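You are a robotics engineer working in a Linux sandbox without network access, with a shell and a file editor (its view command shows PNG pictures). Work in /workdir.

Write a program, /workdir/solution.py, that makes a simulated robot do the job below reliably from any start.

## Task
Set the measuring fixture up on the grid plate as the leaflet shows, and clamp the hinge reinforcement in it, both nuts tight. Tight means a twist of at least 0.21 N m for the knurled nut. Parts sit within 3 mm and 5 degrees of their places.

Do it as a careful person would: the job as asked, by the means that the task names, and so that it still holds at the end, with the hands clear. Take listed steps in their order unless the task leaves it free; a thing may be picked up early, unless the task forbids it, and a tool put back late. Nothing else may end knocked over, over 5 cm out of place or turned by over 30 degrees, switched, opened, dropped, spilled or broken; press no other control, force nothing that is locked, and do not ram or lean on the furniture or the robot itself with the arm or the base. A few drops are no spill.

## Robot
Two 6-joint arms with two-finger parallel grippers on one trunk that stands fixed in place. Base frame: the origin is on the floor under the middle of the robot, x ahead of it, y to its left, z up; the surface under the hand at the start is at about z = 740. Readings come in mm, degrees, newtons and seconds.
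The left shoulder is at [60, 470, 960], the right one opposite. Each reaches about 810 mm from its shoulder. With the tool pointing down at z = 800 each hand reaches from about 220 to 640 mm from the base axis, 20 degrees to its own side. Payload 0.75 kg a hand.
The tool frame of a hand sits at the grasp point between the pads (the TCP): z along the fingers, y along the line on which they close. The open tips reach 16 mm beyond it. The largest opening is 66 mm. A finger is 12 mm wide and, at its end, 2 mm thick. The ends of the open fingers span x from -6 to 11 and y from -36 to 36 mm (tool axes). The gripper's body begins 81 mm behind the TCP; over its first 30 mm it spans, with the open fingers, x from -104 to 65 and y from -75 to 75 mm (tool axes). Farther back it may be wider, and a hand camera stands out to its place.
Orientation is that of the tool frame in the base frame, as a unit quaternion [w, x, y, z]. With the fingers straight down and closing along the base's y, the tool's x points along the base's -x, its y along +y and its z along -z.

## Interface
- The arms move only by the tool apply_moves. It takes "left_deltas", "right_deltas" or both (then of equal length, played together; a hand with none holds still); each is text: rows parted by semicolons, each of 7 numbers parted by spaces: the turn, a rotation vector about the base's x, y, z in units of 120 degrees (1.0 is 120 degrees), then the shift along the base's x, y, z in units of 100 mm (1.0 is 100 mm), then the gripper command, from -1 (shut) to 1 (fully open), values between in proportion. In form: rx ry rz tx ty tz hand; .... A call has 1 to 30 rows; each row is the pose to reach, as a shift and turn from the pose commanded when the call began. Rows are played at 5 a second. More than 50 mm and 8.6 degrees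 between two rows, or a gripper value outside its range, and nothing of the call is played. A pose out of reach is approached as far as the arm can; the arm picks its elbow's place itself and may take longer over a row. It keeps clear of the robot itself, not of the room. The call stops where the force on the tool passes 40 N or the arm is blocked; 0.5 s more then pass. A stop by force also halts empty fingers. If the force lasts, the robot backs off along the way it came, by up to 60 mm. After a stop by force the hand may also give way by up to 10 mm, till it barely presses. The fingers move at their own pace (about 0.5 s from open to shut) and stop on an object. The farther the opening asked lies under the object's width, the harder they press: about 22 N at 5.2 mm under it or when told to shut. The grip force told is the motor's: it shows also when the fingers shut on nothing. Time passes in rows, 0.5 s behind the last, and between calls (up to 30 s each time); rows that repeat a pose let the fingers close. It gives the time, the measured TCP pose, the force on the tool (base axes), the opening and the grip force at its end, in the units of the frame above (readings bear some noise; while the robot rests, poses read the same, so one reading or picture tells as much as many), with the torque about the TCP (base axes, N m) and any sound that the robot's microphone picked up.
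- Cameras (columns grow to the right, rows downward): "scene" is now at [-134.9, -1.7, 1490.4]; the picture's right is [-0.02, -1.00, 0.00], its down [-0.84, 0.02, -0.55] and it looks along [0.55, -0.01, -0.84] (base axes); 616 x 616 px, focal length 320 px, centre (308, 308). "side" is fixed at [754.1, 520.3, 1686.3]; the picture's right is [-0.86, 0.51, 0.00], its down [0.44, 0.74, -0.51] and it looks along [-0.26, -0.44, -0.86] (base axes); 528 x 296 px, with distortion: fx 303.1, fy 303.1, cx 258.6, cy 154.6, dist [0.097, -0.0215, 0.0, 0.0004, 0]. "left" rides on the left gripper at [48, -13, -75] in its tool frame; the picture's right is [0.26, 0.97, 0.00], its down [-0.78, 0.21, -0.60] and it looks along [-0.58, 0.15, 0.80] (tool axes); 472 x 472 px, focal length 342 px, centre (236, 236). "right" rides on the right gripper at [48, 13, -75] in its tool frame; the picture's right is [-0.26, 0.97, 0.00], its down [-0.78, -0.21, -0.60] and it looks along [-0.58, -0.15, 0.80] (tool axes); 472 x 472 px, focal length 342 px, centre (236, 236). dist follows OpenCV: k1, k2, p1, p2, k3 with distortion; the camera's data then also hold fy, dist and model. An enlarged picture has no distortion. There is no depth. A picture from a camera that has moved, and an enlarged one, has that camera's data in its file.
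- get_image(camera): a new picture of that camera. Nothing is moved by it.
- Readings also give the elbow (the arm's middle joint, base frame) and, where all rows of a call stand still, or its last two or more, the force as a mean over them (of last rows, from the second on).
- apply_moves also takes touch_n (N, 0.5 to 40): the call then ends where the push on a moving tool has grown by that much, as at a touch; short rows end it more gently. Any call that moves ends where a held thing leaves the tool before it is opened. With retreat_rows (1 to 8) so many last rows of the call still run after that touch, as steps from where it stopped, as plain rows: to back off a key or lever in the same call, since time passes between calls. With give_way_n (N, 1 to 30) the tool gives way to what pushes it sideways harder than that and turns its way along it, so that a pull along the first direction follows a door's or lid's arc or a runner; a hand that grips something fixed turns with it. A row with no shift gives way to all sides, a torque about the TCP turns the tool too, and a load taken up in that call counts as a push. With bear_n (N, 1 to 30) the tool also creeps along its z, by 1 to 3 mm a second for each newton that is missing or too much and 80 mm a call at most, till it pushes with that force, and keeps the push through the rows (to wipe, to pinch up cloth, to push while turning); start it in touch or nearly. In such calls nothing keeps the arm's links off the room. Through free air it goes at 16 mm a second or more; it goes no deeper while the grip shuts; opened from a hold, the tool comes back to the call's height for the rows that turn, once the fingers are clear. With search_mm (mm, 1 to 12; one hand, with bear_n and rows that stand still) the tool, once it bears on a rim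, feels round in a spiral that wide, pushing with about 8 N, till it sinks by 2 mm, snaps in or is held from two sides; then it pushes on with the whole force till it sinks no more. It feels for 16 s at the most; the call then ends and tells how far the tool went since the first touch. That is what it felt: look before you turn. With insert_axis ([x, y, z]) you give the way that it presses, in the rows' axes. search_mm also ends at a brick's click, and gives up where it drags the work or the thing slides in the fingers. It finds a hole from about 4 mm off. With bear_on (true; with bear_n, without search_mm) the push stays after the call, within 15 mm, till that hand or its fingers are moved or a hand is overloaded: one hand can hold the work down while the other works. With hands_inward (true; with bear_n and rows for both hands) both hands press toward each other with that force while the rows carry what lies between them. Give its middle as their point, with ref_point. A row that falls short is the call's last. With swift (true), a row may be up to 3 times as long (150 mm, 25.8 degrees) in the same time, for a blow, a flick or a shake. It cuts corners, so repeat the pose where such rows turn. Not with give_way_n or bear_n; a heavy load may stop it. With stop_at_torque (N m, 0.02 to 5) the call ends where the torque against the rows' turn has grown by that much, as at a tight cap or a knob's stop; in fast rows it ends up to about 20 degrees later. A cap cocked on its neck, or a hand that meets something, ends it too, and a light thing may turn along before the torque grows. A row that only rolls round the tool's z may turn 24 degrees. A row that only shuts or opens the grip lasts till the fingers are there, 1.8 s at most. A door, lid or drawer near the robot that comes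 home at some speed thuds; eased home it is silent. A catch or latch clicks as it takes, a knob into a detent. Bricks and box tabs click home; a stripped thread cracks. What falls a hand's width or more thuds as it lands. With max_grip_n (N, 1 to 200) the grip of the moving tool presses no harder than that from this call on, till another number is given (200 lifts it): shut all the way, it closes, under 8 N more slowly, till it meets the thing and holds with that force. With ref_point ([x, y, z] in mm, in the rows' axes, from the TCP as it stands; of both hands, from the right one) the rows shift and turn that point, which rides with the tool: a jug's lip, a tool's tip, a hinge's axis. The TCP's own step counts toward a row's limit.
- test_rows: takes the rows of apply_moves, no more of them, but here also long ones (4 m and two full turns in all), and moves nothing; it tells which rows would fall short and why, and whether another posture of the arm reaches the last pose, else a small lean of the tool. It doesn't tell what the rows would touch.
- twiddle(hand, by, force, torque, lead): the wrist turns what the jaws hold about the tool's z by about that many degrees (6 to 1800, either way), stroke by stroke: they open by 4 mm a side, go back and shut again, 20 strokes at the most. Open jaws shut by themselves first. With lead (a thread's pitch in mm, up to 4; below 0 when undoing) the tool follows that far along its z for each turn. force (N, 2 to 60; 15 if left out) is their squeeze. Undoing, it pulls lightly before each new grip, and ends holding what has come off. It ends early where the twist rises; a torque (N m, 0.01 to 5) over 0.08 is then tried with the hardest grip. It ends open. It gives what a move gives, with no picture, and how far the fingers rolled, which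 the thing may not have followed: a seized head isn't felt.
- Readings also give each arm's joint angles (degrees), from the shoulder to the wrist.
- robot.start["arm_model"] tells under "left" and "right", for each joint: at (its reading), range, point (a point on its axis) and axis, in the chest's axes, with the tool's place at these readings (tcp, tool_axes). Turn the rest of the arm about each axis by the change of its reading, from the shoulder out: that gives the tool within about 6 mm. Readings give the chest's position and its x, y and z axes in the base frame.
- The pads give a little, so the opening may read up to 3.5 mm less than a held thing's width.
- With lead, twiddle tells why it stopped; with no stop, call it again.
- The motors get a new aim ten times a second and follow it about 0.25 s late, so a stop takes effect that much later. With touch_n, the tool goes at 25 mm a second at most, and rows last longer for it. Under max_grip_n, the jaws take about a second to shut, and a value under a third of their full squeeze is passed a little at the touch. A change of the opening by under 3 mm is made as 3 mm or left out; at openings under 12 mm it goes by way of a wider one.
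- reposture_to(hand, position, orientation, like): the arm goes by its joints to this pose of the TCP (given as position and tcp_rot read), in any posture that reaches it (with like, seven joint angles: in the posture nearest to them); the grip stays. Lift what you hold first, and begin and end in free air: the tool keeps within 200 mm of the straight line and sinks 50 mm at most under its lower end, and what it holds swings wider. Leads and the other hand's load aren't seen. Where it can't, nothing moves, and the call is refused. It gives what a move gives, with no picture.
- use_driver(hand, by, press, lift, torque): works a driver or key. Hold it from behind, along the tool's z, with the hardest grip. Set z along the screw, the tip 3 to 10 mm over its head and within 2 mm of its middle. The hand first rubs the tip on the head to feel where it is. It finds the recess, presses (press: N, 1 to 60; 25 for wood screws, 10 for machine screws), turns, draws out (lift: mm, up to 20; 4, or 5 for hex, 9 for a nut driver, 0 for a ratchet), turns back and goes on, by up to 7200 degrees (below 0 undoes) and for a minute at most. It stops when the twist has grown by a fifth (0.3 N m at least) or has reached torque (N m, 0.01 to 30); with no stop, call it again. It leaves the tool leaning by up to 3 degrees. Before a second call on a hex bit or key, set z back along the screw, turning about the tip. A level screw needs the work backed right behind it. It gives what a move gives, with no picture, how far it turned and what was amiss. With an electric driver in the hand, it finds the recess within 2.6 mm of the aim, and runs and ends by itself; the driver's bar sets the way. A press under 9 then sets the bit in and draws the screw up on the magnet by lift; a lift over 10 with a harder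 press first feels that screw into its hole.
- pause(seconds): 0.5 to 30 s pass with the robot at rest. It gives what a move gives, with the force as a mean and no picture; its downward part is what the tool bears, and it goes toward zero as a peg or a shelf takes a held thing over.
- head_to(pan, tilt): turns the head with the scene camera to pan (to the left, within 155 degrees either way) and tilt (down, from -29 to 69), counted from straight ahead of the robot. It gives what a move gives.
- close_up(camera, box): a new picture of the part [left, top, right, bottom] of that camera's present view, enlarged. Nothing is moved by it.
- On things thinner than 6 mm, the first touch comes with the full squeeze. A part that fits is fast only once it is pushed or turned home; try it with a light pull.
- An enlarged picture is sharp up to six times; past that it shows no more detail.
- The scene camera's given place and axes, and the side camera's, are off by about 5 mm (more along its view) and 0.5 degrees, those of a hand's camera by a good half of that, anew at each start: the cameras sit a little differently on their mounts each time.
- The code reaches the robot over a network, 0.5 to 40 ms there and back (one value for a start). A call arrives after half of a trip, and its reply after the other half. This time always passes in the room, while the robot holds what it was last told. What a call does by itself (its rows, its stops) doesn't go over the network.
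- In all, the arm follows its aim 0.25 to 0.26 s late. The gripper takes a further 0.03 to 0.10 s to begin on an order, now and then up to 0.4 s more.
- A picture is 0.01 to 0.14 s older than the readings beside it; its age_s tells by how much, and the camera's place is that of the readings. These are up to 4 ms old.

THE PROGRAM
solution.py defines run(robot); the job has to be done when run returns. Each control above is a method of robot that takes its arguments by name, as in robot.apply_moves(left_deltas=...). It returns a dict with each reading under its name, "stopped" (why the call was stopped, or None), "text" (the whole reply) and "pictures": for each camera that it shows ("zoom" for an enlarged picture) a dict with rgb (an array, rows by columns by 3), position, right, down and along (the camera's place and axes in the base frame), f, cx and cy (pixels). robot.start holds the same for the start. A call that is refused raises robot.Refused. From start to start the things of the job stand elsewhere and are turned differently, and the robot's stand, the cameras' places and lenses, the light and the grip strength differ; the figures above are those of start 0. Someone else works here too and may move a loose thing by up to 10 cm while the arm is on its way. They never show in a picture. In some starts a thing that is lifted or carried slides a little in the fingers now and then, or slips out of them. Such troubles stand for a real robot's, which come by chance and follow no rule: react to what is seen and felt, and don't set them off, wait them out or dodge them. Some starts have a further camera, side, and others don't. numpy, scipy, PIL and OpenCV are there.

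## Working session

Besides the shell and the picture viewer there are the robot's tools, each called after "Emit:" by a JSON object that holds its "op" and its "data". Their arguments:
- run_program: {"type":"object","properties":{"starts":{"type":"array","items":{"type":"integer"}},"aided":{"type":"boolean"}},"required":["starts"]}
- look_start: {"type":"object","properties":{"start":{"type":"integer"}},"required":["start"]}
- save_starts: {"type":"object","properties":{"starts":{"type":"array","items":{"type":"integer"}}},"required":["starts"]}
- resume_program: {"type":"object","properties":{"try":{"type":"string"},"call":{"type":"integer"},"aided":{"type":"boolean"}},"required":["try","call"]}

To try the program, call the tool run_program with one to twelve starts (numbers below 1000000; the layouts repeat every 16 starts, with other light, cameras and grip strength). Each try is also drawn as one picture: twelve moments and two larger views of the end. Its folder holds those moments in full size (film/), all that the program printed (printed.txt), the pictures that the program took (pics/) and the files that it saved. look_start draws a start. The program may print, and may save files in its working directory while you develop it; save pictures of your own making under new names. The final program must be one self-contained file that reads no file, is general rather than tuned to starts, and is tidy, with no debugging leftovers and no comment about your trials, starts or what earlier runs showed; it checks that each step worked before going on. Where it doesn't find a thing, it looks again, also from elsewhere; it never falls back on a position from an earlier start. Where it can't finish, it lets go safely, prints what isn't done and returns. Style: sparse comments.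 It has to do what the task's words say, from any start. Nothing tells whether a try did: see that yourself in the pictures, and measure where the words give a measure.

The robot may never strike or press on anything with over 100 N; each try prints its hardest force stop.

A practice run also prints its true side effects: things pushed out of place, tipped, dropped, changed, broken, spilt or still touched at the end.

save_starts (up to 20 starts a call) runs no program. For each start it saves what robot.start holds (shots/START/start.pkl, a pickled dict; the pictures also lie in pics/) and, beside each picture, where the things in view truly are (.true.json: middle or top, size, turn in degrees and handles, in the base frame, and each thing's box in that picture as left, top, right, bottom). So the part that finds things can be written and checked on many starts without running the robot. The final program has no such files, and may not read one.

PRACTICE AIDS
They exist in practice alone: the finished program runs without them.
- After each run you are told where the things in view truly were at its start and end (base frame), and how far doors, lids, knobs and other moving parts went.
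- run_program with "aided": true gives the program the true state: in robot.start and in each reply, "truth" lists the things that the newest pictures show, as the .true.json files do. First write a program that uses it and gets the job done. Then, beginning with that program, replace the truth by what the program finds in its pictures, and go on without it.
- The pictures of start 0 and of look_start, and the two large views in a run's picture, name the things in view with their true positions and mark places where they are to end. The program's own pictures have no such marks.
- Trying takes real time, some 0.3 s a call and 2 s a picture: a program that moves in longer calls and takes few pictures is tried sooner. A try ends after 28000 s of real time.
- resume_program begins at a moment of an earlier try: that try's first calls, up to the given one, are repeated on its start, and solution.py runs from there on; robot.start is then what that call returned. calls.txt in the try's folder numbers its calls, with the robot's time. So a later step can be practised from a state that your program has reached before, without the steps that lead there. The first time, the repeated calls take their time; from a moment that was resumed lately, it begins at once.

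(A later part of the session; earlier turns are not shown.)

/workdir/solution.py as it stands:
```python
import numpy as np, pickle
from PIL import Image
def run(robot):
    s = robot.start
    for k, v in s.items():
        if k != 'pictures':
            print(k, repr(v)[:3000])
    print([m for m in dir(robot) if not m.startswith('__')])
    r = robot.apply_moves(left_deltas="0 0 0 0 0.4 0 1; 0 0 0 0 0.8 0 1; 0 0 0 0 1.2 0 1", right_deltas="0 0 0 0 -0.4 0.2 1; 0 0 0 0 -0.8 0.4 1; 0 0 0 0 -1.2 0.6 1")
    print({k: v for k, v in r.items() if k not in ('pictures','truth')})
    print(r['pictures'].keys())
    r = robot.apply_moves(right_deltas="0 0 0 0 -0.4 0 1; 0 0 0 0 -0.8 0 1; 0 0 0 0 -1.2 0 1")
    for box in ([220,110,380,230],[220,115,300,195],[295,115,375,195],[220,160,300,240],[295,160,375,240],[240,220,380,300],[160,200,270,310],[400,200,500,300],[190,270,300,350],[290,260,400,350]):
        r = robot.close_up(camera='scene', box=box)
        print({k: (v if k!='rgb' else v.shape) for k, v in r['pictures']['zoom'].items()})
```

View /workdir/tmp/a.png

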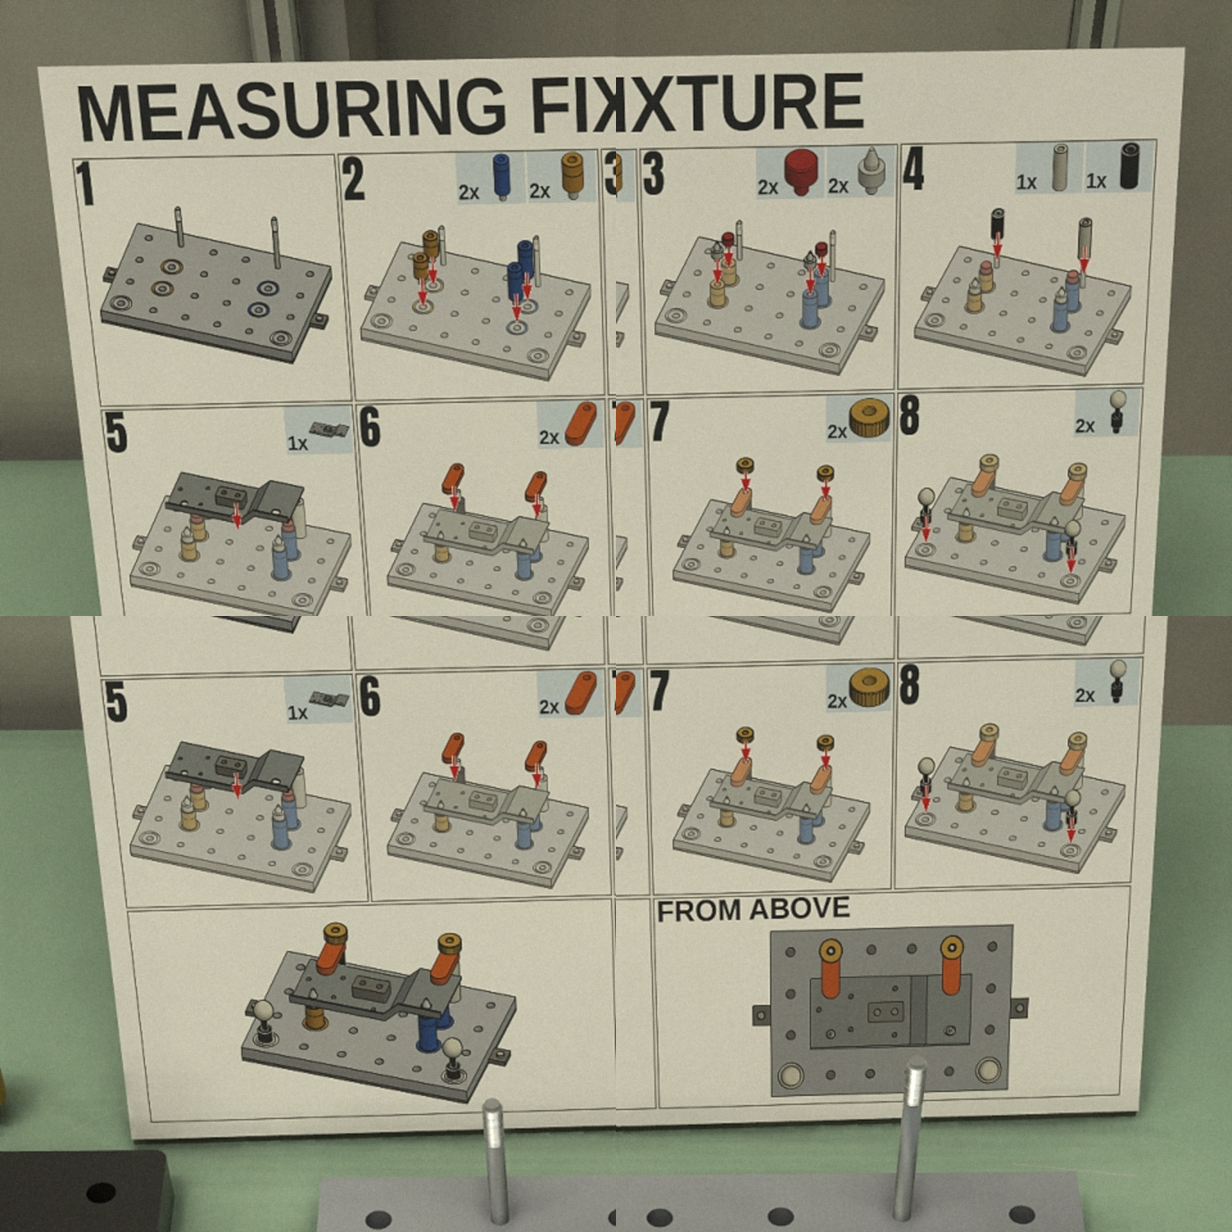

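View /workdir/tmp/b.png

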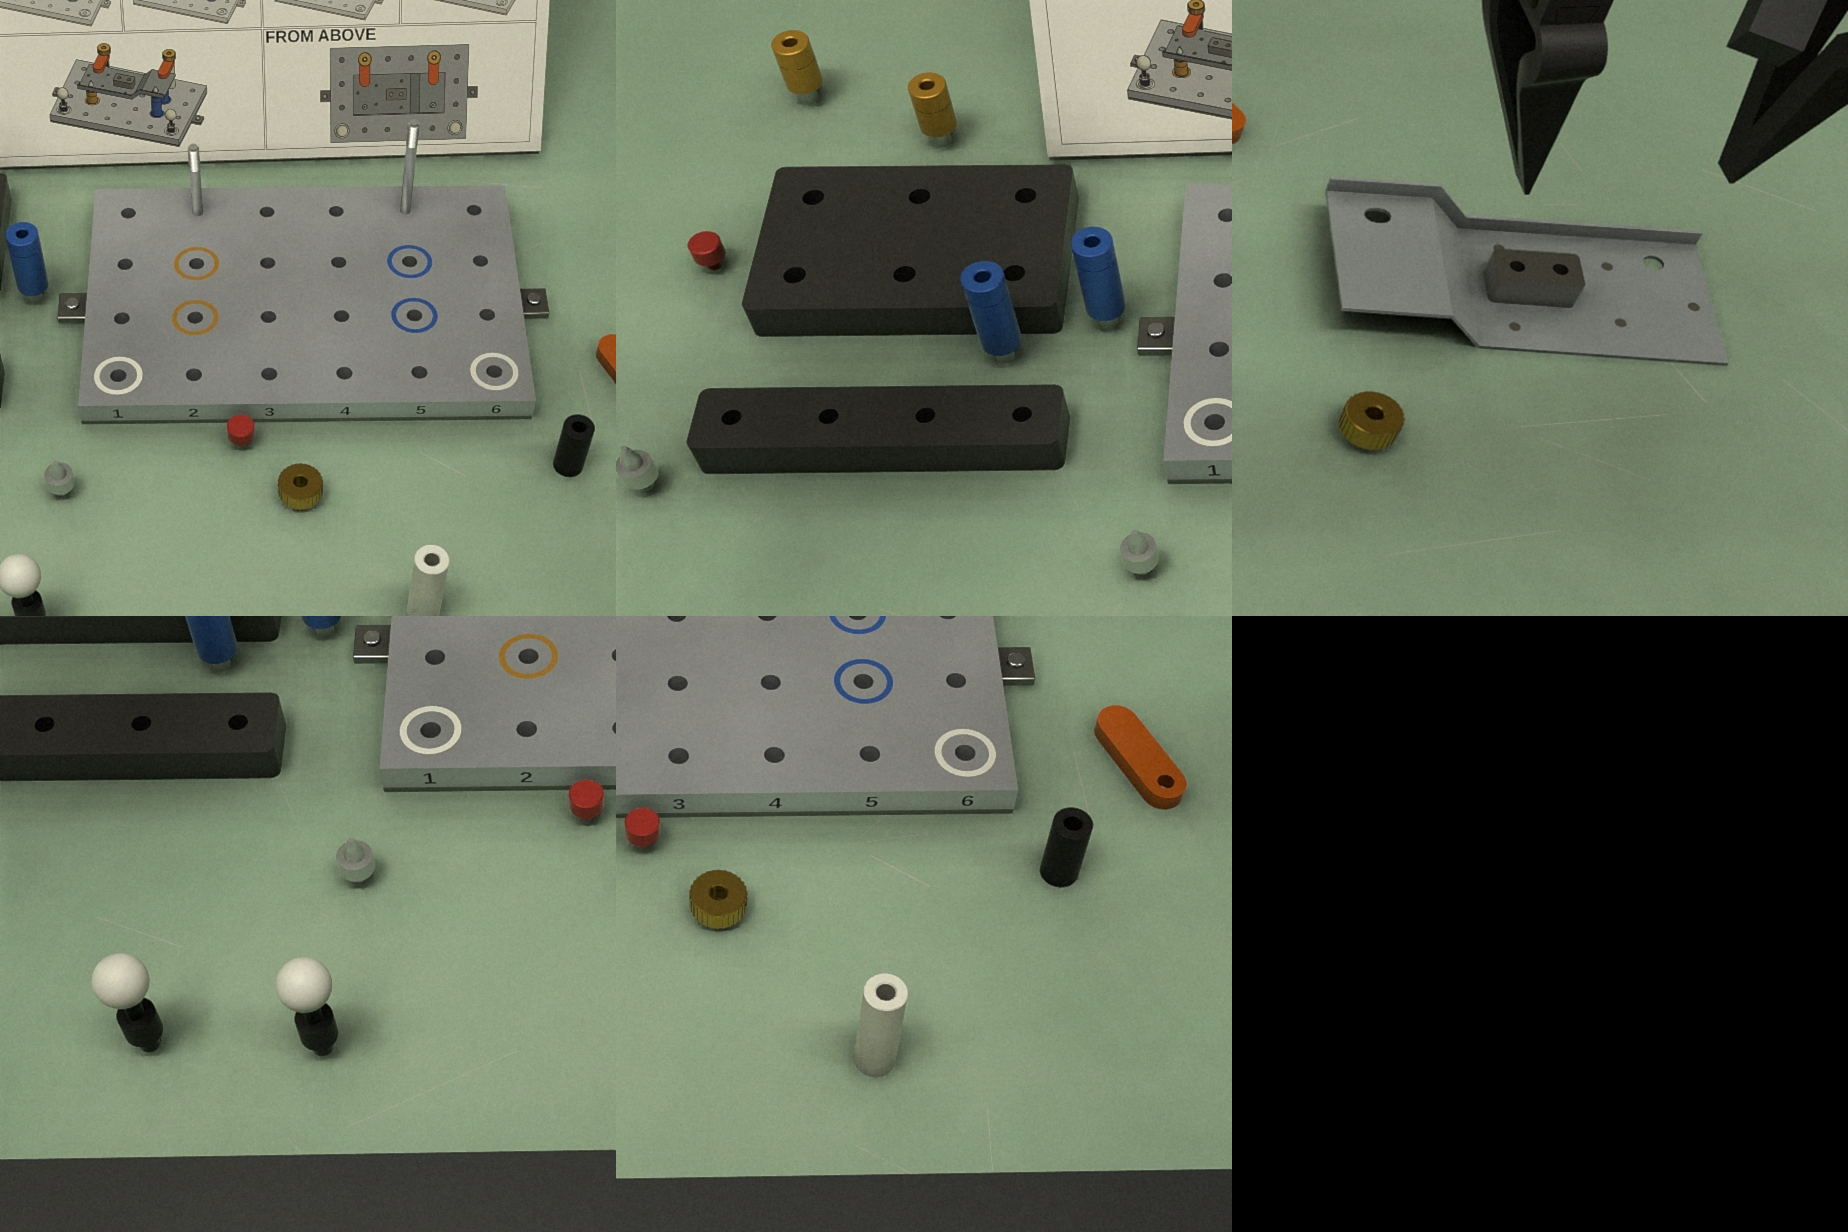

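```bash
cd /workdir; python3 - <<'EOF'
from PIL import Image
import pickle
M=Image.new('RGB',(4*500,4*320))
for k in range(16):
    s=pickle.load(open(f'shots/{k}/start.pkl','rb'))
    im=Image.fromarray(s['pictures']['scene']['rgb'])
    p=s['pictures']['scene']
    print(k, list(s['pictures']), im.size, p['position'], p['along'], p['f'], s['head pan, tilt'], s['left_position'], s['right_position'], s['chest position'], s['pictures']['left']['f'], s['pictures']['left']['rgb'].shape)
    M.paste(im.crop((58,80,558,400)),((k%4)*500,(k//4)*320))
M.save('tmp/all.png')
EOF
```

```text
0 ['scene', 'right', 'left', 'side'] (616, 616) [-134.9   -1.7 1490.4] [ 0.5471 -0.0127 -0.837 ] 320.3 [-1.3, 56.8] [354.4, 222.6, 1063.4] [341.8, -91.5, 994.9] [0.1, -0.2, 960.0] 341.6 (472, 472, 3)
1 ['scene', 'right', 'left', 'side'] (616, 616) [-134.5   19.4 1493.9] [ 0.5663  0.1523 -0.81  ] 295.8 [15.0, 54.1] [418.3, 364.1, 1019.2] [349.3, -56.5, 994.1] [-0.0, -0.1, 959.9] 341.6 (472, 472, 3)
2 ['scene', 'right', 'left', 'side'] (616, 616) [-124.3    5.8 1505.1] [ 0.6932  0.05   -0.719 ] 277.8 [4.1, 46.0] [334.9, 251.5, 1086.7] [351.8, -37.4, 994.6] [-0.1, 0.0, 960.1] 341.6 (472, 472, 3)
3 ['scene', 'right', 'left', 'side'] (616, 616) [-131.2   -3.3 1494.8] [ 0.596  -0.0262 -0.8025] 243.5 [-2.5, 53.4] [328.7, 132.3, 1038.0] [333.1, -119.3, 994.9] [0.1, 0.0, 959.9] 341.6 (472, 472, 3)
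4 ['scene', 'right', 'left', 'side'] (616, 616) [-135.4    3.  1489.9] [ 0.5409  0.0228 -0.8408] 305.7 [2.4, 57.2] [344.0, 298.9, 1044.1] [288.7, -28.5, 1058.2] [-0.1, -0.1, 960.1] 341.6 (472, 472, 3)
5 ['scene', 'right', 'left', 'side'] (616, 616) [-134.9    1.5 1490.3] [ 0.5464  0.0114 -0.8374] 265.0 [1.2, 56.9] [356.4, 219.5, 1053.6] [341.9, -90.8, 995.1] [0.0, 0.1, 960.0] 341.6 (472, 472, 3)
6 ['scene', 'right', 'left', 'side'] (616, 616) [-128.2    6.9 1499.2] [ 0.6388  0.0556 -0.7673] 249.9 [5.0, 50.1] [291.6, 201.9, 1104.9] [286.7, -44.4, 1060.0] [-0.0, 0.2, 959.8] 341.6 (472, 472, 3)
7 ['scene', 'right', 'left', 'side'] (616, 616) [-123.1   -7.9 1507.4] [ 0.7107 -0.0669 -0.7003] 291.8 [-5.4, 44.4] [274.2, 95.2, 1065.8] [273.7, -95.7, 1057.8] [-0.2, -0.1, 959.9] 341.6 (472, 472, 3)
8 ['scene', 'right', 'left', 'side'] (616, 616) [-124.5   13.8 1506.2] [ 0.6943  0.1171 -0.7101] 246.2 [9.6, 45.2] [314.6, 276.1, 1112.7] [349.3, -55.9, 994.4] [-0.1, -0.1, 960.1] 341.6 (472, 472, 3)
9 ['scene', 'right', 'left', 'side'] (616, 616) [-134.    -5.6 1491.5] [ 0.559  -0.0424 -0.8281] 320.1 [-4.3, 55.9] [323.4, 266.4, 1121.6] [344.3, -82.1, 1022.4] [-0.1, -0.2, 960.0] 341.6 (472, 472, 3)
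10 ['scene', 'right', 'left', 'side'] (616, 616) [-137.9   15.7 1489. ] [ 0.5185  0.1183 -0.8469] 235.1 [12.8, 57.9] [346.3, 307.6, 1021.1] [349.5, -56.7, 994.5] [-0.1, 0.0, 960.0] 341.6 (472, 472, 3)
11 ['scene', 'right', 'left', 'side'] (616, 616) [-129.1  -17.2 1500.1] [ 0.6343 -0.1397 -0.7604] 281.4 [-12.4, 49.5] [347.6, 67.6, 995.4] [371.3, -256.5, 1054.1] [-0.1, -0.0, 960.0] 341.6 (472, 472, 3)
12 ['scene', 'right', 'left', 'side'] (616, 616) [-1.287e+02  1.300e+00  1.498e+03] [ 0.6294  0.0112 -0.777 ] 276.5 [1.0, 51.0] [363.4, 207.7, 1045.0] [286.0, -45.6, 1039.9] [-0.1, 0.1, 960.0] 341.6 (472, 472, 3)
13 ['scene', 'right', 'left', 'side'] (616, 616) [-136.1    3.3 1489.2] [ 0.533   0.025  -0.8457] 268.6 [2.7, 57.8] [328.2, 259.7, 1115.2] [287.1, -40.9, 1045.1] [0.1, 0.1, 959.9] 341.6 (472, 472, 3)
14 ['scene', 'right', 'left', 'side'] (616, 616) [-1.3820e+02  7.0000e-01  1.4868e+03] [ 0.5046  0.0049 -0.8633] 299.9 [0.6, 59.7] [409.0, 265.1, 1041.7] [340.8, -95.8, 995.1] [-0.0, 0.1, 959.9] 341.6 (472, 472, 3)
15 ['scene', 'right', 'left', 'side'] (616, 616) [-137.6  -12.8 1488.7] [ 0.5191 -0.0956 -0.8494] 260.8 [-10.4, 58.1] [377.8, 179.5, 996.1] [375.7, -182.2, 995.3] [0.2, -0.0, 960.0] 341.6 (472, 472, 3)
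```

View /workdir/tmp/all.png

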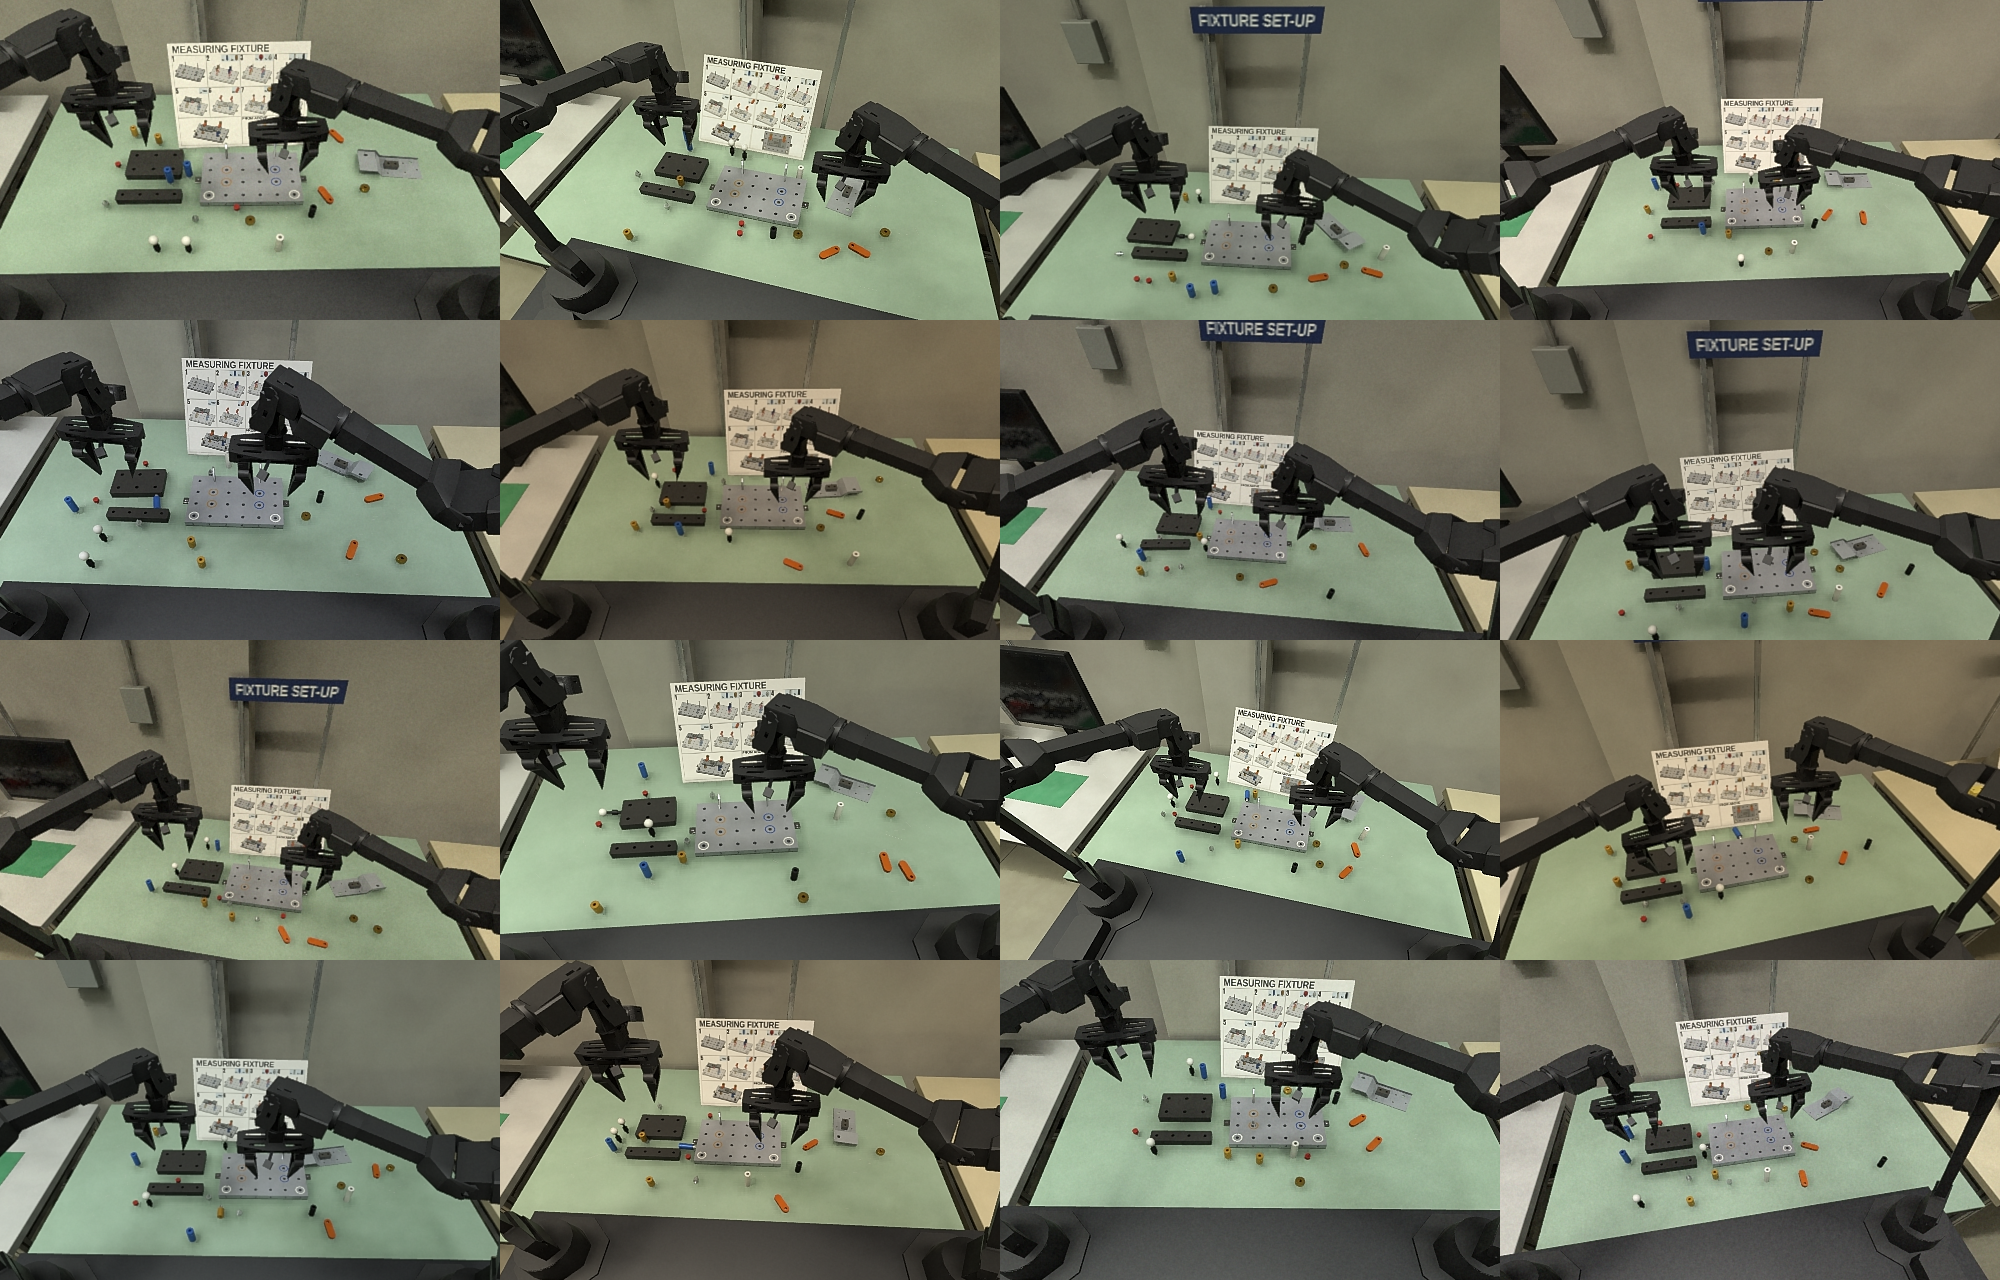

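```bash
cd /workdir; python3 - <<'EOF'
import json,glob
for k in range(16):
    d={}
    for f in sorted(glob.glob(f'shots/{k}/pics/*.true.json')):
        for t in json.load(open(f))['things']:
            d[(t['name'],tuple(t['centre']))]=t
    print('== start',k,len(d))
    out=[]
    for key in sorted(d):
        t=d[key]
        extra={a:b for a,b in t.items() if a not in('name','centre','size','yaw','tilt','foot_top_z','box')}
        s=f"{''.join(w[0] for w in t['name'].split())}({t['centre'][0]:.0f},{t['centre'][1]:.0f}"
        if t['name'] in('hinge reinforcement','clamp finger'): s+=f" y{t['yaw']:.0f}"
        if t['tilt'] or t['foot_top_z'][0]!=740: s+=f" TILT{t['tilt']} {t['foot_top_z']} y{t['yaw']:.0f} {t['size']}"
        s+=')'+(str(extra) if extra else '')
        out.append(s)
    print(' '.join(out))
EOF
```

```text
== start 0 16
cf(463,-251 y115) cf(721,-328 y-61) hr(580,-472 y84) kn(484,-372) lp(376,129) lp(432,390) lws(283,-97) rs(278,139) rs(281,221) rp(413,14) rp(588,386) sbs(392,-200) sgc(688,270) sgc(726,355) tbc(518,214) tbc(542,159)
== start 1 16
cf(364,-87 y-140) cf(394,-171 y-23) hr(626,-122 y-14) kn(476,-244) lp(401,444) lp(514,607) lws(641,49) rs(697,263) rs(710,316) rp(358,186) rp(395,191) sbs(381,87) sgc(260,504) sgc(508,438) tbc(690,478) tbc(738,509)
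== start 2 16
cf(403,-167 y-165) cf(436,-343 y-17) hr(617,-255 y-147) kn(350,-22) lp(452,515 TILT90 [738.0, 759.0] y-172 [18.0, 18.0, 33.0]) lp(568,233) lws(499,-387) rs(547,301 TILT85 [730.0, 771.0] y-176 [25.0, 25.0, 72.0]) rs(748,288) rp(349,371) rp(353,412) sbs(551,-125) sgc(360,295) sgc(749,346) tbc(308,222) tbc(324,155)
== start 3 16
cf(463,-472 y-101) cf(483,-333 y-131) hr(677,-470 y89) kn(321,-85) lp(679,129) lp(697,175) lws(322,-170) rs(271,12) rs(677,-38) rp(398,344) rp(668,283) sbs(430,-269) sgc(388,56) sgc(519,376) tbc(409,150) tbc(653,367)
== start 4 16
cf(357,-278 y-114) cf(563,-380 y-161) hr(716,-296 y-123) kn(328,-412) lp(422,358) lp(648,164) lws(699,107) rs(275,457) rs(363,448) rp(512,519) rp(689,399) sbs(546,-200) sgc(285,149) sgc(350,186) tbc(470,571) tbc(513,324 TILT90 [735.0, 766.0] y-77 [22.0, 22.0, 64.0])
== start 5 16
cf(287,-128 y154) cf(502,-298 y159) hr(630,-307 y-85) kn(680,-501) lp(503,372) lp(656,122) lws(294,-313) rs(375,82) rs(632,377) rp(504,182) rp(719,328) sbs(487,-381) sgc(418,409) sgc(523,318) tbc(400,251) tbc(703,171)
== start 6 16
cf(337,-18 y23) cf(524,-381 y104) hr(659,-259 y93) kn(350,85) lp(372,303) lp(502,426) lws(683,-108) rs(454,552) rs(463,230) rp(358,352) rp(678,211) sbs(305,-225) sgc(333,437) sgc(512,262) tbc(393,452) tbc(706,260)
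== start 7 16
cf(351,-269 y-17) cf(421,-498 y51) hr(621,-490 y106) kn(606,-318) lp(404,155) lp(408,-77) lws(401,-335) rs(306,209) rs(682,-97) rp(400,323) rp(701,249) sbs(485,-617) sgc(369,-181) sgc(583,333) tbc(326,-40) tbc(556,70)
== start 8 16
cf(318,-137 y173) cf(330,-25 y121) hr(598,-294 y-72) kn(401,-341) lp(369,74) lp(417,187) lws(231,-236) rs(536,439) rs(719,361) rp(397,-16) rp(439,231) sbs(552,-103) sgc(354,161) sgc(398,275) tbc(434,505) tbc(715,310)
== start 9 16
cf(338,-475 y100) cf(372,-425 y-93) hr(705,-381 y58) kn(269,-170) lp(479,145) lp(670,70) lws(554,-323) rs(517,251) rs(619,396 TILT85 [733.0, 768.0] y-178 [25.0, 25.0, 72.0]) rp(566,421) rp(696,294) sbs(337,-156) sgc(266,361) sgc(410,152) tbc(366,246) tbc(785,306)
== start 10 16
cf(376,-233 y-125) cf(488,-268 y105) hr(733,-243 y160) kn(478,-115) lp(358,277) lp(484,533) lws(554,-290) rs(547,514) rs(732,369) rp(497,487) rp(679,478) sbs(341,-45) sgc(393,181) sgc(681,177) tbc(281,367) tbc(676,213 TILT90 [736.0, 766.0] y-78 [22.0, 22.0, 64.0])
== start 11 16
cf(466,-498 y-128) cf(633,-439 y2) hr(735,-505 y72) kn(591,-355) lp(401,75) lp(414,189) lws(541,-394) rs(394,-44) rs(683,76) rp(364,194) rp(499,134) sbs(495,-603) sgc(514,274) sgc(671,314) tbc(346,61) tbc(667,-153 TILT90 [737.0, 765.0] y102 [22.0, 22.0, 64.0])
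== start 12 16
cf(314,-235 y-82) cf(561,-444 y81) hr(631,-261 y101) kn(485,-302) lp(363,46) lp(423,152) lws(430,-310) rs(394,343) rs(670,115) rp(397,391) rp(497,268) sbs(371,-186) sgc(371,108 TILT90 [739.0, 763.0] y-89 [22.0, 22.0, 44.0]) sgc(742,401) tbc(267,183) tbc(576,433)
== start 13 16
cf(284,-81 y122) cf(533,-189 y38) hr(634,-326 y172) kn(509,-434) lp(358,202 TILT90 [738.0, 759.0] y88 [18.0, 18.0, 33.0]) lp(701,401) lws(353,30) rs(516,508) rs(565,497) rp(449,243) rp(658,193) sbs(418,-138) sgc(331,342) sgc(520,416) tbc(471,512) tbc(499,252 TILT90 [738.0, 764.0] y-4 [22.0, 22.0, 64.0])
== start 14 16
cf(445,-381 y-135) cf(542,-347 y-145) hr(671,-448 y62) kn(303,-139) lp(506,-5 TILT0 [750.0, 783.0] y-172 [18.0, 18.0, 33.0]) lp(626,363) lws(401,-126) rs(403,294) rs(760,218) rp(395,-170 TILT180 [740.0, 760.0] y34 [18.0, 18.0, 20.0]) rp(482,368) sbs(628,-284) sgc(370,-23) sgc(389,71) tbc(637,98) tbc(737,171)
== start 15 16
cf(325,-280 y86) cf(460,-344 y-32) hr(669,-484 y-66) kn(670,-299) lp(350,-29) lp(389,105) lws(344,-156) rs(312,258) rs(478,43) rp(584,57) rp(676,204) sbs(333,-564) sgc(289,102) sgc(378,15) tbc(503,314) tbc(620,310)
```

```bash
cd /workdir; mkdir -p dev; cat > dev/base0.py <<'EOF'
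import numpy as np, pickle, time, os
from scipy.spatial.transform import Rotation as Rot
np.set_printoptions(precision=2, suppress=True, linewidth=200)
SIDE = {'left': 1.0, 'right': -1.0}
def rx(a): c,s=np.cos(a),np.sin(a); return np.array([[1,0,0],[0,c,-s],[0,s,c]])
def ry(a): c,s=np.cos(a),np.sin(a); return np.array([[c,0,s],[0,1,0],[-s,0,c]])
def rz(a): c,s=np.cos(a),np.sin(a); return np.array([[c,-s,0],[s,c,0],[0,0,1]])
def quat(q): return Rot.from_quat([q[1],q[2],q[3],q[0]]).as_matrix()
def toquat(R): q=Rot.from_matrix(R).as_quat(); return [float(q[3]),float(q[0]),float(q[1]),float(q[2])]
def logR(R): return Rot.from_matrix(R).as_rotvec()
def expR(v): return Rot.from_rotvec(v).as_matrix()
DOWN=np.diag([-1.,1,-1])
def tool(az,tilt,roll=0): return rz(np.radians(az))@ry(-np.radians(tilt))@DOWN@rz(np.radians(roll))
def azim(h,p): return np.degrees(np.arctan2(p[1]-470*SIDE[h],p[0]-60))
class Rec:
    def __init__(s,robot):
        s.r=robot; s.last=robot.start; s.log=[]; s.grip={'left':1.,'right':1.}
        s.cmd={h:s.meas(h) for h in SIDE}
        s.log.append(('start',{},robot.start,0,None))
    def meas(s,h): return np.array(s.last[h+'_position']),quat(s.last[h+'_tcp_rot'])
    def call(s,name,**kw):
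        t=time.time(); r=getattr(s.r,name)(**kw)
        if 'left_position' in r: s.last=r
        rr=dict(r); 
        s.log.append((name,kw,rr,time.time()-t,dict(s.cmd)))
        return r
    def rows(s,h,poses,grip=None):
        p0,R0=s.cmd[h]; out=[]
        for k,(p,R) in enumerate(poses):
            g=s.grip[h] if grip is None else grip
            out.append(' '.join('%.6f'%v for v in [*(logR(R@R0.T)/np.radians(120)),*((p-p0)/100),g]))
        return '; '.join(out)
    def path(s,h,poses,grip=None,**kw):
        t=s.rows(h,poses,grip)
        if grip is not None: s.grip[h]=grip
        s.cmd[h]=poses[-1]
        r=s.call('apply_moves',**{h+'_deltas':t},**kw)
        if r['stopped']: print('STOP',r['text'])
        return r
    def line(s,h,p,R,step=35,ang=7,hold=0):
        p0,R0=s.cmd[h]; p=np.array(p,float); v=logR(R@R0.T)
        n=int(max(1,np.ceil(np.linalg.norm(p-p0)/step),np.ceil(np.degrees(np.linalg.norm(v))/ang)))
        return [(p0+(p-p0)*k/n,expR(v*k/n)@R0) for k in range(1,n+1)]+[(p,R)]*hold
    def go(s,h,p,R,grip=None,step=35,ang=7,hold=0,**kw):
        P=s.line(h,p,R,step,ang,hold)
        for k in range(0,len(P),30): r=s.path(h,P[k:k+30],grip,**kw)
        return r
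    def save(s,f='log.pkl'): pickle.dump(s.log,open(f,'wb'))
EOF
cat dev/base0.py > solution.py; cat >> solution.py <<'EOF'
def run(robot):
    print(os.getcwd(), os.cpu_count())
    b=Rec(robot); T=time.time()
    rng=np.random.default_rng(0)
    b.go('right',[300,-400,1000],tool(0,0))
    b.go('left',[300,400,1000],tool(0,0))
    b.call('get_image',camera='scene')
    b.call('close_up',camera='scene',box=[240,200,380,300])
    for h in ('left','right'):
        sg=SIDE[h]
        for k in range(22):
            while True:
                p=np.array([rng.uniform(350,600),sg*rng.uniform(-60,250),rng.uniform(880,960)])
                tilt=rng.uniform(0,40); az=azim(h,p)+rng.uniform(-30,30); roll=rng.uniform(-25,25) if k%2 else 0
                if k>=18: roll=rng.uniform(-100,100); tilt=rng.uniform(0,20)
                R=tool(az,tilt,roll)
                w=p-199.7*R[:,2]-[60,470*sg,960]
                cam=p+R@[48,-13*sg,-75]; al=R@[-.58,.15*sg,.8]
                d=np.array([535,-20,760])-cam; d/=np.linalg.norm(d)
                if np.linalg.norm(w)<590 and d@al>np.cos(np.radians(25)): break
            r=b.go(h,p,R)
            m=b.meas(h)
            print(h,k,p,round(tilt),'err',m[0]-p,np.degrees(logR(m[1]@R.T)),r[h+'_joint angles'],r[h+'_wrist_force'],round(b.log[-1][3],2))
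            b.call('get_image',camera=h); print('  pic',round(b.log[-1][3],2))
        p=np.array([480,sg*120,900.]); R=tool(azim(h,p),25)
        b.go(h,p,R)
        if h=='left':
          for ax in range(3):
            for d in [1,2,3,4,5,6,7,8,7,6,5,4,3,2,1,0,-1,-2,-3,-4,-2,0]:
                pp=p.copy(); pp[ax]+=d
                r=b.go(h,pp,R); m=b.meas(h)
                print('step',ax,d,m[0]-p,np.degrees(logR(m[1]@R.T)),r[h+'_joint angles'],r[h+'_wrist_force'],round(b.log[-1][3],2))
        b.go(h,[300,sg*400,1000],tool(0,0))
    b.save(); print(time.time()-T)
EOF
```

```text
(no output)
```

Emit:
{"op": "run_program", "data": {"starts": [0,1]}}

```text
start 0: the program ran to its end; ended at 140 s after 162 calls; force stops 0; side effects: none; picture: runs/003_start0/film.png
truly, at the start (base frame, mm): short gold column middle [726.0, 355.0, 762.0], turned 174.0 degrees; locating pin middle [376.0, 129.0, 757.0], turned -74.0 degrees; short gold column middle [688.0, 270.0, 762.0], turned 30.0 degrees; rest pad middle [588.0, 386.0, 750.0], turned 179.0 degrees; tall blue column middle [542.0, 159.0, 772.0], turned -159.0 degrees; locating pin middle [432.0, 390.0, 757.0], turned -25.0 degrees; tall blue column middle [518.0, 214.0, 772.0], turned -121.0 degrees; rest pad middle [413.0, 14.0, 750.0], turned 127.0 degrees; reference sphere middle [281.0, 221.0, 776.0], turned -102.0 degrees; reference sphere middle [278.0, 139.0, 776.0], turned -32.0 degrees; hinge reinforcement middle [580.0, -472.0, 755.0], turned 84.0 degrees; short black spacer middle [392.0, -200.0, 761.0], turned -140.0 degrees; clamp finger middle [463.0, -251.0, 745.0], turned 115.0 degrees; long white spacer middle [283.0, -97.0, 771.0], turned -120.0 degrees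; clamp finger middle [721.0, -328.0, 745.0], turned -61.0 degrees; knurled nut middle [484.0, -372.0, 748.0], turned 100.0 degrees
truly, at the end (base frame, mm): short gold column middle [726.0, 355.0, 762.0], turned 174.0 degrees; locating pin middle [376.0, 129.0, 757.0], turned -74.0 degrees; short gold column middle [688.0, 270.0, 762.0], turned 30.0 degrees; rest pad middle [588.0, 386.0, 750.0], turned 179.0 degrees; tall blue column middle [542.0, 159.0, 772.0], turned -159.0 degrees; locating pin middle [432.0, 390.0, 757.0], turned -25.0 degrees; tall blue column middle [518.0, 214.0, 772.0], turned -121.0 degrees; rest pad middle [413.0, 14.0, 750.0], turned 127.0 degrees; reference sphere middle [281.0, 221.0, 776.0], turned -102.0 degrees; reference sphere middle [278.0, 139.0, 776.0], turned -32.0 degrees; hinge reinforcement middle [580.0, -472.0, 755.0], turned 84.0 degrees; short black spacer middle [392.0, -200.0, 761.0], turned -140.0 degrees; clamp finger middle [463.0, -251.0, 745.0], turned 115.0 degrees; long white spacer middle [283.0, -97.0, 771.0], turned -120.0 degrees; clamp finger middle [721.0, -328.0, 745.0], turned -61.0 degrees; knurled nut middle [484.0, -372.0, 748.0], turned 100.0 degrees
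6 -137.25  943.11] 24 err [-0.06 -0.05 -7.11] [-0.38  1.56  0.56] [47.6, 13.2, 0.0, 100.0, -10.7, 45.9, 27.3] [11.4, 11.5, -0.9] 1.12
  pic 0.83
right 7 [379.41 -96.85 945.24] 9 err [-1.31 -3.55  4.36] [ 0.54 -0.06  0.16] [50.7, 21.8, 0.0, 81.5, -3.8, 68.5, 30.3] [-10.3, -14.8, -4.1] 0.87
  pic 1.06
right 8 [ 438.84 -137.6   934.06] 22 err [-2.04 -0.3  -9.46] [-0.75  1.71  0.19] [42.3, 19.1, 0.0, 92.8, -3.1, 47.8, 9.3] [13.1, 12.5, -1.2] 0.83
  pic 0.66
right 9 [ 505.98 -123.49  907.23] 12 err [-2.58 -0.91  3.07] [0.6  0.56 0.12] [37.4, 36.6, 0.0, 65.0, 1.6, 66.4, 1.8] [-18.3, -12.5, -2.0] 0.71
  pic 0.67
right 10 [ 412.14 -229.63  915.18] 31 err [-0.84  2.03 -2.18] [-0.01  1.9   0.69] [33.9, 4.0, 0.0, 120.1, 3.3, 26.7, -3.5] [10.1, 8.4, -1.3] 1.43
  pic 0.8
right 11 [395.84 -31.74 925.95] 6 err [-1.84 -5.96  0.35] [0.33 0.21 0.23] [53.2, 37.7, 0.0, 59.1, -2.4, 78.1, 26.7] [-11.8, -16.5, -2.9] 1.54
  pic 1.15
right 12 [399.83 -74.   920.97] 8 err [ -2.13   0.2  -13.87] [-0.88  2.43 -0.25] [48.1, 32.7, 0.0, 71.7, 3.8, 70.5, -18.8] [15.3, 18.4, -0.4] 1.16
  pic 0.84
right 13 [ 420.22 -166.52  925.46] 36 err [-2.42  1.52 -7.36] [-0.49  1.76  1.01] [40.9, 9.1, 0.0, 113.9, -2.6, 22.8, 0.4] [11.2, 8.7, -1.9] 1.14
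  pic 0.88
right 14 [ 417.66 -148.74  925.45] 25 err [-3.76 -1.06  4.05] [0.52 0.85 0.22] [36.8, 14.0, 0.0, 101.0, 18.4, 44.6, -39.7] [-12.7, -8.0, -2.6] 0.85
  pic 0.89
right 15 [405.7  -27.37 954.15] 17 err [-1.2  -3.63  1.45] [0.57 0.92 0.5 ] [52.2, 30.7, 0.0, 67.1, -1.0, 65.8, 12.5] [-11.4, -14.4, -4.0] 1.1
  pic 1.05
right 16 [ 516.04 -144.69  886.78] 23 err [-1.14  1.69  7.82] [0.58 0.87 0.44] [33.0, 31.0, 0.0, 80.1, 10.2, 47.4, -22.4] [2.6, 1.3, 5.3] 0.97
  pic 0.85
right 17 [ 429.29 -215.86  901.26] 0 err [ 1.01  0.56 -7.06] [0.41 1.59 0.18] [34.0, 23.9, 0.0, 88.9, 1.4, 68.1, -5.8] [14.5, 8.6, -2.1] 0.94
  pic 0.83
right 18 [ 514.23 -153.1   926.9 ] 4 err [-1.13 -2.    1.6 ] [-0.83  2.03 -0.54] [34.4, 42.6, 0.0, 49.7, 1.1, 86.3, -108.9] [-22.2, -15.5, -4.5] 2.7
  pic 1.17
right 19 [455.22 -57.29 889.52] 5 err [-1.02 -4.11  2.28] [0.31 0.51 0.13] [45.6, 45.2, 0.0, 52.1, 1.3, 78.3, 33.2] [-13.2, -13.3, 0.4] 2.56
  pic 0.79
right 20 [ 390.99 -153.68  908.45] 19 err [-0.59  0.28 -7.05] [-1.23  2.72  0.59] [40.9, 16.0, 0.0, 101.6, 8.9, 47.8, -68.6] [12.1, 11.5, 0.1] 1.93
  pic 1.22
right 21 [379.28 -16.68 944.51] 4 err [ 1.42 -3.32  1.89] [0.55 0.03 0.05] [53.9, 40.3, 0.0, 50.6, 1.9, 85.3, 34.1] [-13.5, -21.0, -5.4] 2.02
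  pic 0.81
142.9864866733551

start 1: the program ran to its end; ended at 141 s after 162 calls; force stops 0; side effects: none; picture: runs/003_start1/film.png
truly, at the start (base frame, mm): short gold column middle [260.0, 504.0, 762.0], turned 70.0 degrees; locating pin middle [514.0, 607.0, 757.0], turned -169.0 degrees; short gold column middle [508.0, 438.0, 762.0], turned -88.0 degrees; rest pad middle [395.0, 191.0, 750.0], turned 44.0 degrees; tall blue column middle [738.0, 509.0, 772.0], turned 49.0 degrees; locating pin middle [401.0, 444.0, 757.0], turned 1.0 degrees; tall blue column middle [690.0, 478.0, 772.0], turned -82.0 degrees; rest pad middle [358.0, 186.0, 750.0], turned -144.0 degrees; reference sphere middle [710.0, 316.0, 776.0], turned -170.0 degrees; reference sphere middle [697.0, 263.0, 776.0], turned -135.0 degrees; hinge reinforcement middle [626.0, -122.0, 755.0], turned -14.0 degrees; short black spacer middle [381.0, 87.0, 761.0], turned 73.0 degrees; clamp finger middle [394.0, -171.0, 745.0], turned -23.0 degrees; long white spacer middle [641.0, 49.0, 771.0], turned 156.0 degrees; clamp finger middle [364.0, -87.0, 745.0], turned -140.0 degrees; knurled nut middle [476.0, -244.0, 748.0], turned 94.0 degrees
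truly, at the end (base frame, mm): short gold column middle [260.0, 504.0, 762.0], turned 70.0 degrees; locating pin middle [514.0, 607.0, 757.0], turned -169.0 degrees; short gold column middle [508.0, 438.0, 762.0], turned -88.0 degrees; rest pad middle [395.0, 191.0, 750.0], turned 44.0 degrees; tall blue column middle [738.0, 509.0, 772.0], turned 49.0 degrees; locating pin middle [401.0, 444.0, 757.0], turned 1.0 degrees; tall blue column middle [690.0, 478.0, 772.0], turned -82.0 degrees; rest pad middle [358.0, 186.0, 750.0], turned -144.0 degrees; reference sphere middle [710.0, 316.0, 776.0], turned -170.0 degrees; reference sphere middle [697.0, 263.0, 776.0], turned -135.0 degrees; hinge reinforcement middle [626.0, -122.0, 755.0], turned -14.0 degrees; short black spacer middle [381.0, 87.0, 761.0], turned 73.0 degrees; clamp finger middle [394.0, -171.0, 745.0], turned -23.0 degrees; long white spacer middle [641.0, 49.0, 771.0], turned 156.0 degrees; clamp finger middle [364.0, -87.0, 745.0], turned -140.0 degrees; knurled nut middle [476.0, -244.0, 748.0], turned 94.0 degrees
99.56 -137.25  943.11] 24 err [ 1.74  0.05 -7.11] [-0.4   1.53  0.69] [47.4, 13.4, 0.0, 99.6, -10.5, 46.0, 26.7] [11.4, 12.0, -0.1] 0.98
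  pic 0.8
right 7 [379.41 -96.85 945.24] 9 err [-0.31 -2.95  4.66] [0.74 0.09 0.29] [50.6, 22.1, 0.0, 81.1, -3.6, 68.6, 30.1] [-9.3, -13.3, -2.7] 0.98
  pic 1.03
right 8 [ 438.84 -137.6   934.06] 22 err [-1.84  0.   -8.16] [-0.76  1.83  0.09] [42.3, 19.2, 0.0, 92.4, -3.1, 48.2, 9.3] [14.1, 13.7, -1.7] 0.84
  pic 0.65
right 9 [ 505.98 -123.49  907.23] 12 err [-4.08 -1.31  5.17] [0.71 0.6  0.14] [37.4, 36.1, 0.0, 65.4, 1.7, 66.4, 1.8] [-17.1, -11.9, -2.2] 0.75
  pic 0.66
right 10 [ 412.14 -229.63  915.18] 31 err [-3.04 -0.67 -2.78] [0.06 1.69 0.68] [33.8, 3.5, 0.0, 121.0, 3.2, 26.0, -3.6] [12.1, 10.3, -2.0] 1.15
  pic 0.8
right 11 [395.84 -31.74 925.95] 6 err [-0.24 -4.86  4.25] [0.69 0.18 0.24] [53.1, 37.8, 0.0, 58.2, -2.2, 78.6, 26.5] [-12.8, -17.6, -3.7] 1.14
  pic 1.15
right 12 [399.83 -74.   920.97] 8 err [ -2.13  -0.6  -12.87] [-1.15  2.38  0.09] [48.2, 32.6, 0.0, 71.7, 3.6, 70.8, -19.0] [15.9, 18.5, -0.4] 1.07
  pic 0.76
right 13 [ 420.22 -166.52  925.46] 36 err [-1.82  0.42 -6.46] [-0.23  2.09  1.03] [40.5, 9.0, 0.0, 113.9, -1.5, 22.9, -0.6] [12.1, 10.3, -3.5] 1.35
  pic 0.92
right 14 [ 417.66 -148.74  925.45] 25 err [-3.76 -2.36  5.05] [0.49 1.06 0.42] [36.6, 13.9, 0.0, 100.9, 18.5, 45.0, -40.0] [-12.7, -7.7, -1.3] 1.14
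  pic 1.09
right 15 [405.7  -27.37 954.15] 17 err [-0.7  -4.23  3.85] [0.6  0.81 0.49] [52.1, 30.5, 0.0, 66.9, -1.0, 66.1, 12.5] [-12.1, -16.1, -4.3] 0.92
  pic 1.07
right 16 [ 516.04 -144.69  886.78] 23 err [-2.94  0.59  6.02] [0.67 0.67 0.42] [33.1, 30.7, 0.0, 81.1, 10.3, 46.6, -22.6] [4.0, 2.9, 5.4] 1.07
  pic 0.73
right 17 [ 429.29 -215.86  901.26] 0 err [-0.29 -1.44 -5.76] [0.33 1.81 0.07] [33.8, 23.6, 0.0, 89.2, 1.4, 68.4, -5.8] [15.5, 9.6, -3.2] 0.88
  pic 0.76
right 18 [ 514.23 -153.1   926.9 ] 4 err [-1.43 -2.1   4.1 ] [-1.05  2.09 -0.44] [34.4, 42.7, 0.0, 49.2, 1.0, 86.9, -108.9] [-21.5, -15.6, -4.0] 2.06
  pic 1.24
right 19 [455.22 -57.29 889.52] 5 err [-1.92 -2.11  4.18] [0.57 0.3  0.14] [45.8, 45.1, 0.0, 52.0, 1.3, 78.2, 33.4] [-7.6, -8.7, 1.1] 2.49
  pic 0.78
right 20 [ 390.99 -153.68  908.45] 19 err [-2.39 -0.72 -6.65] [-1.3   2.99  0.3 ] [40.9, 15.7, 0.0, 102.0, 8.9, 47.9, -68.3] [12.6, 12.3, -1.9] 1.93
  pic 1.21
right 21 [379.28 -16.68 944.51] 4 err [-0.68 -2.62  2.79] [0.5  0.24 0.28] [54.0, 40.3, 0.0, 50.4, 2.0, 85.6, 34.1] [-15.2, -22.0, -6.6] 2.69
  pic 0.78
143.22285199165344
```

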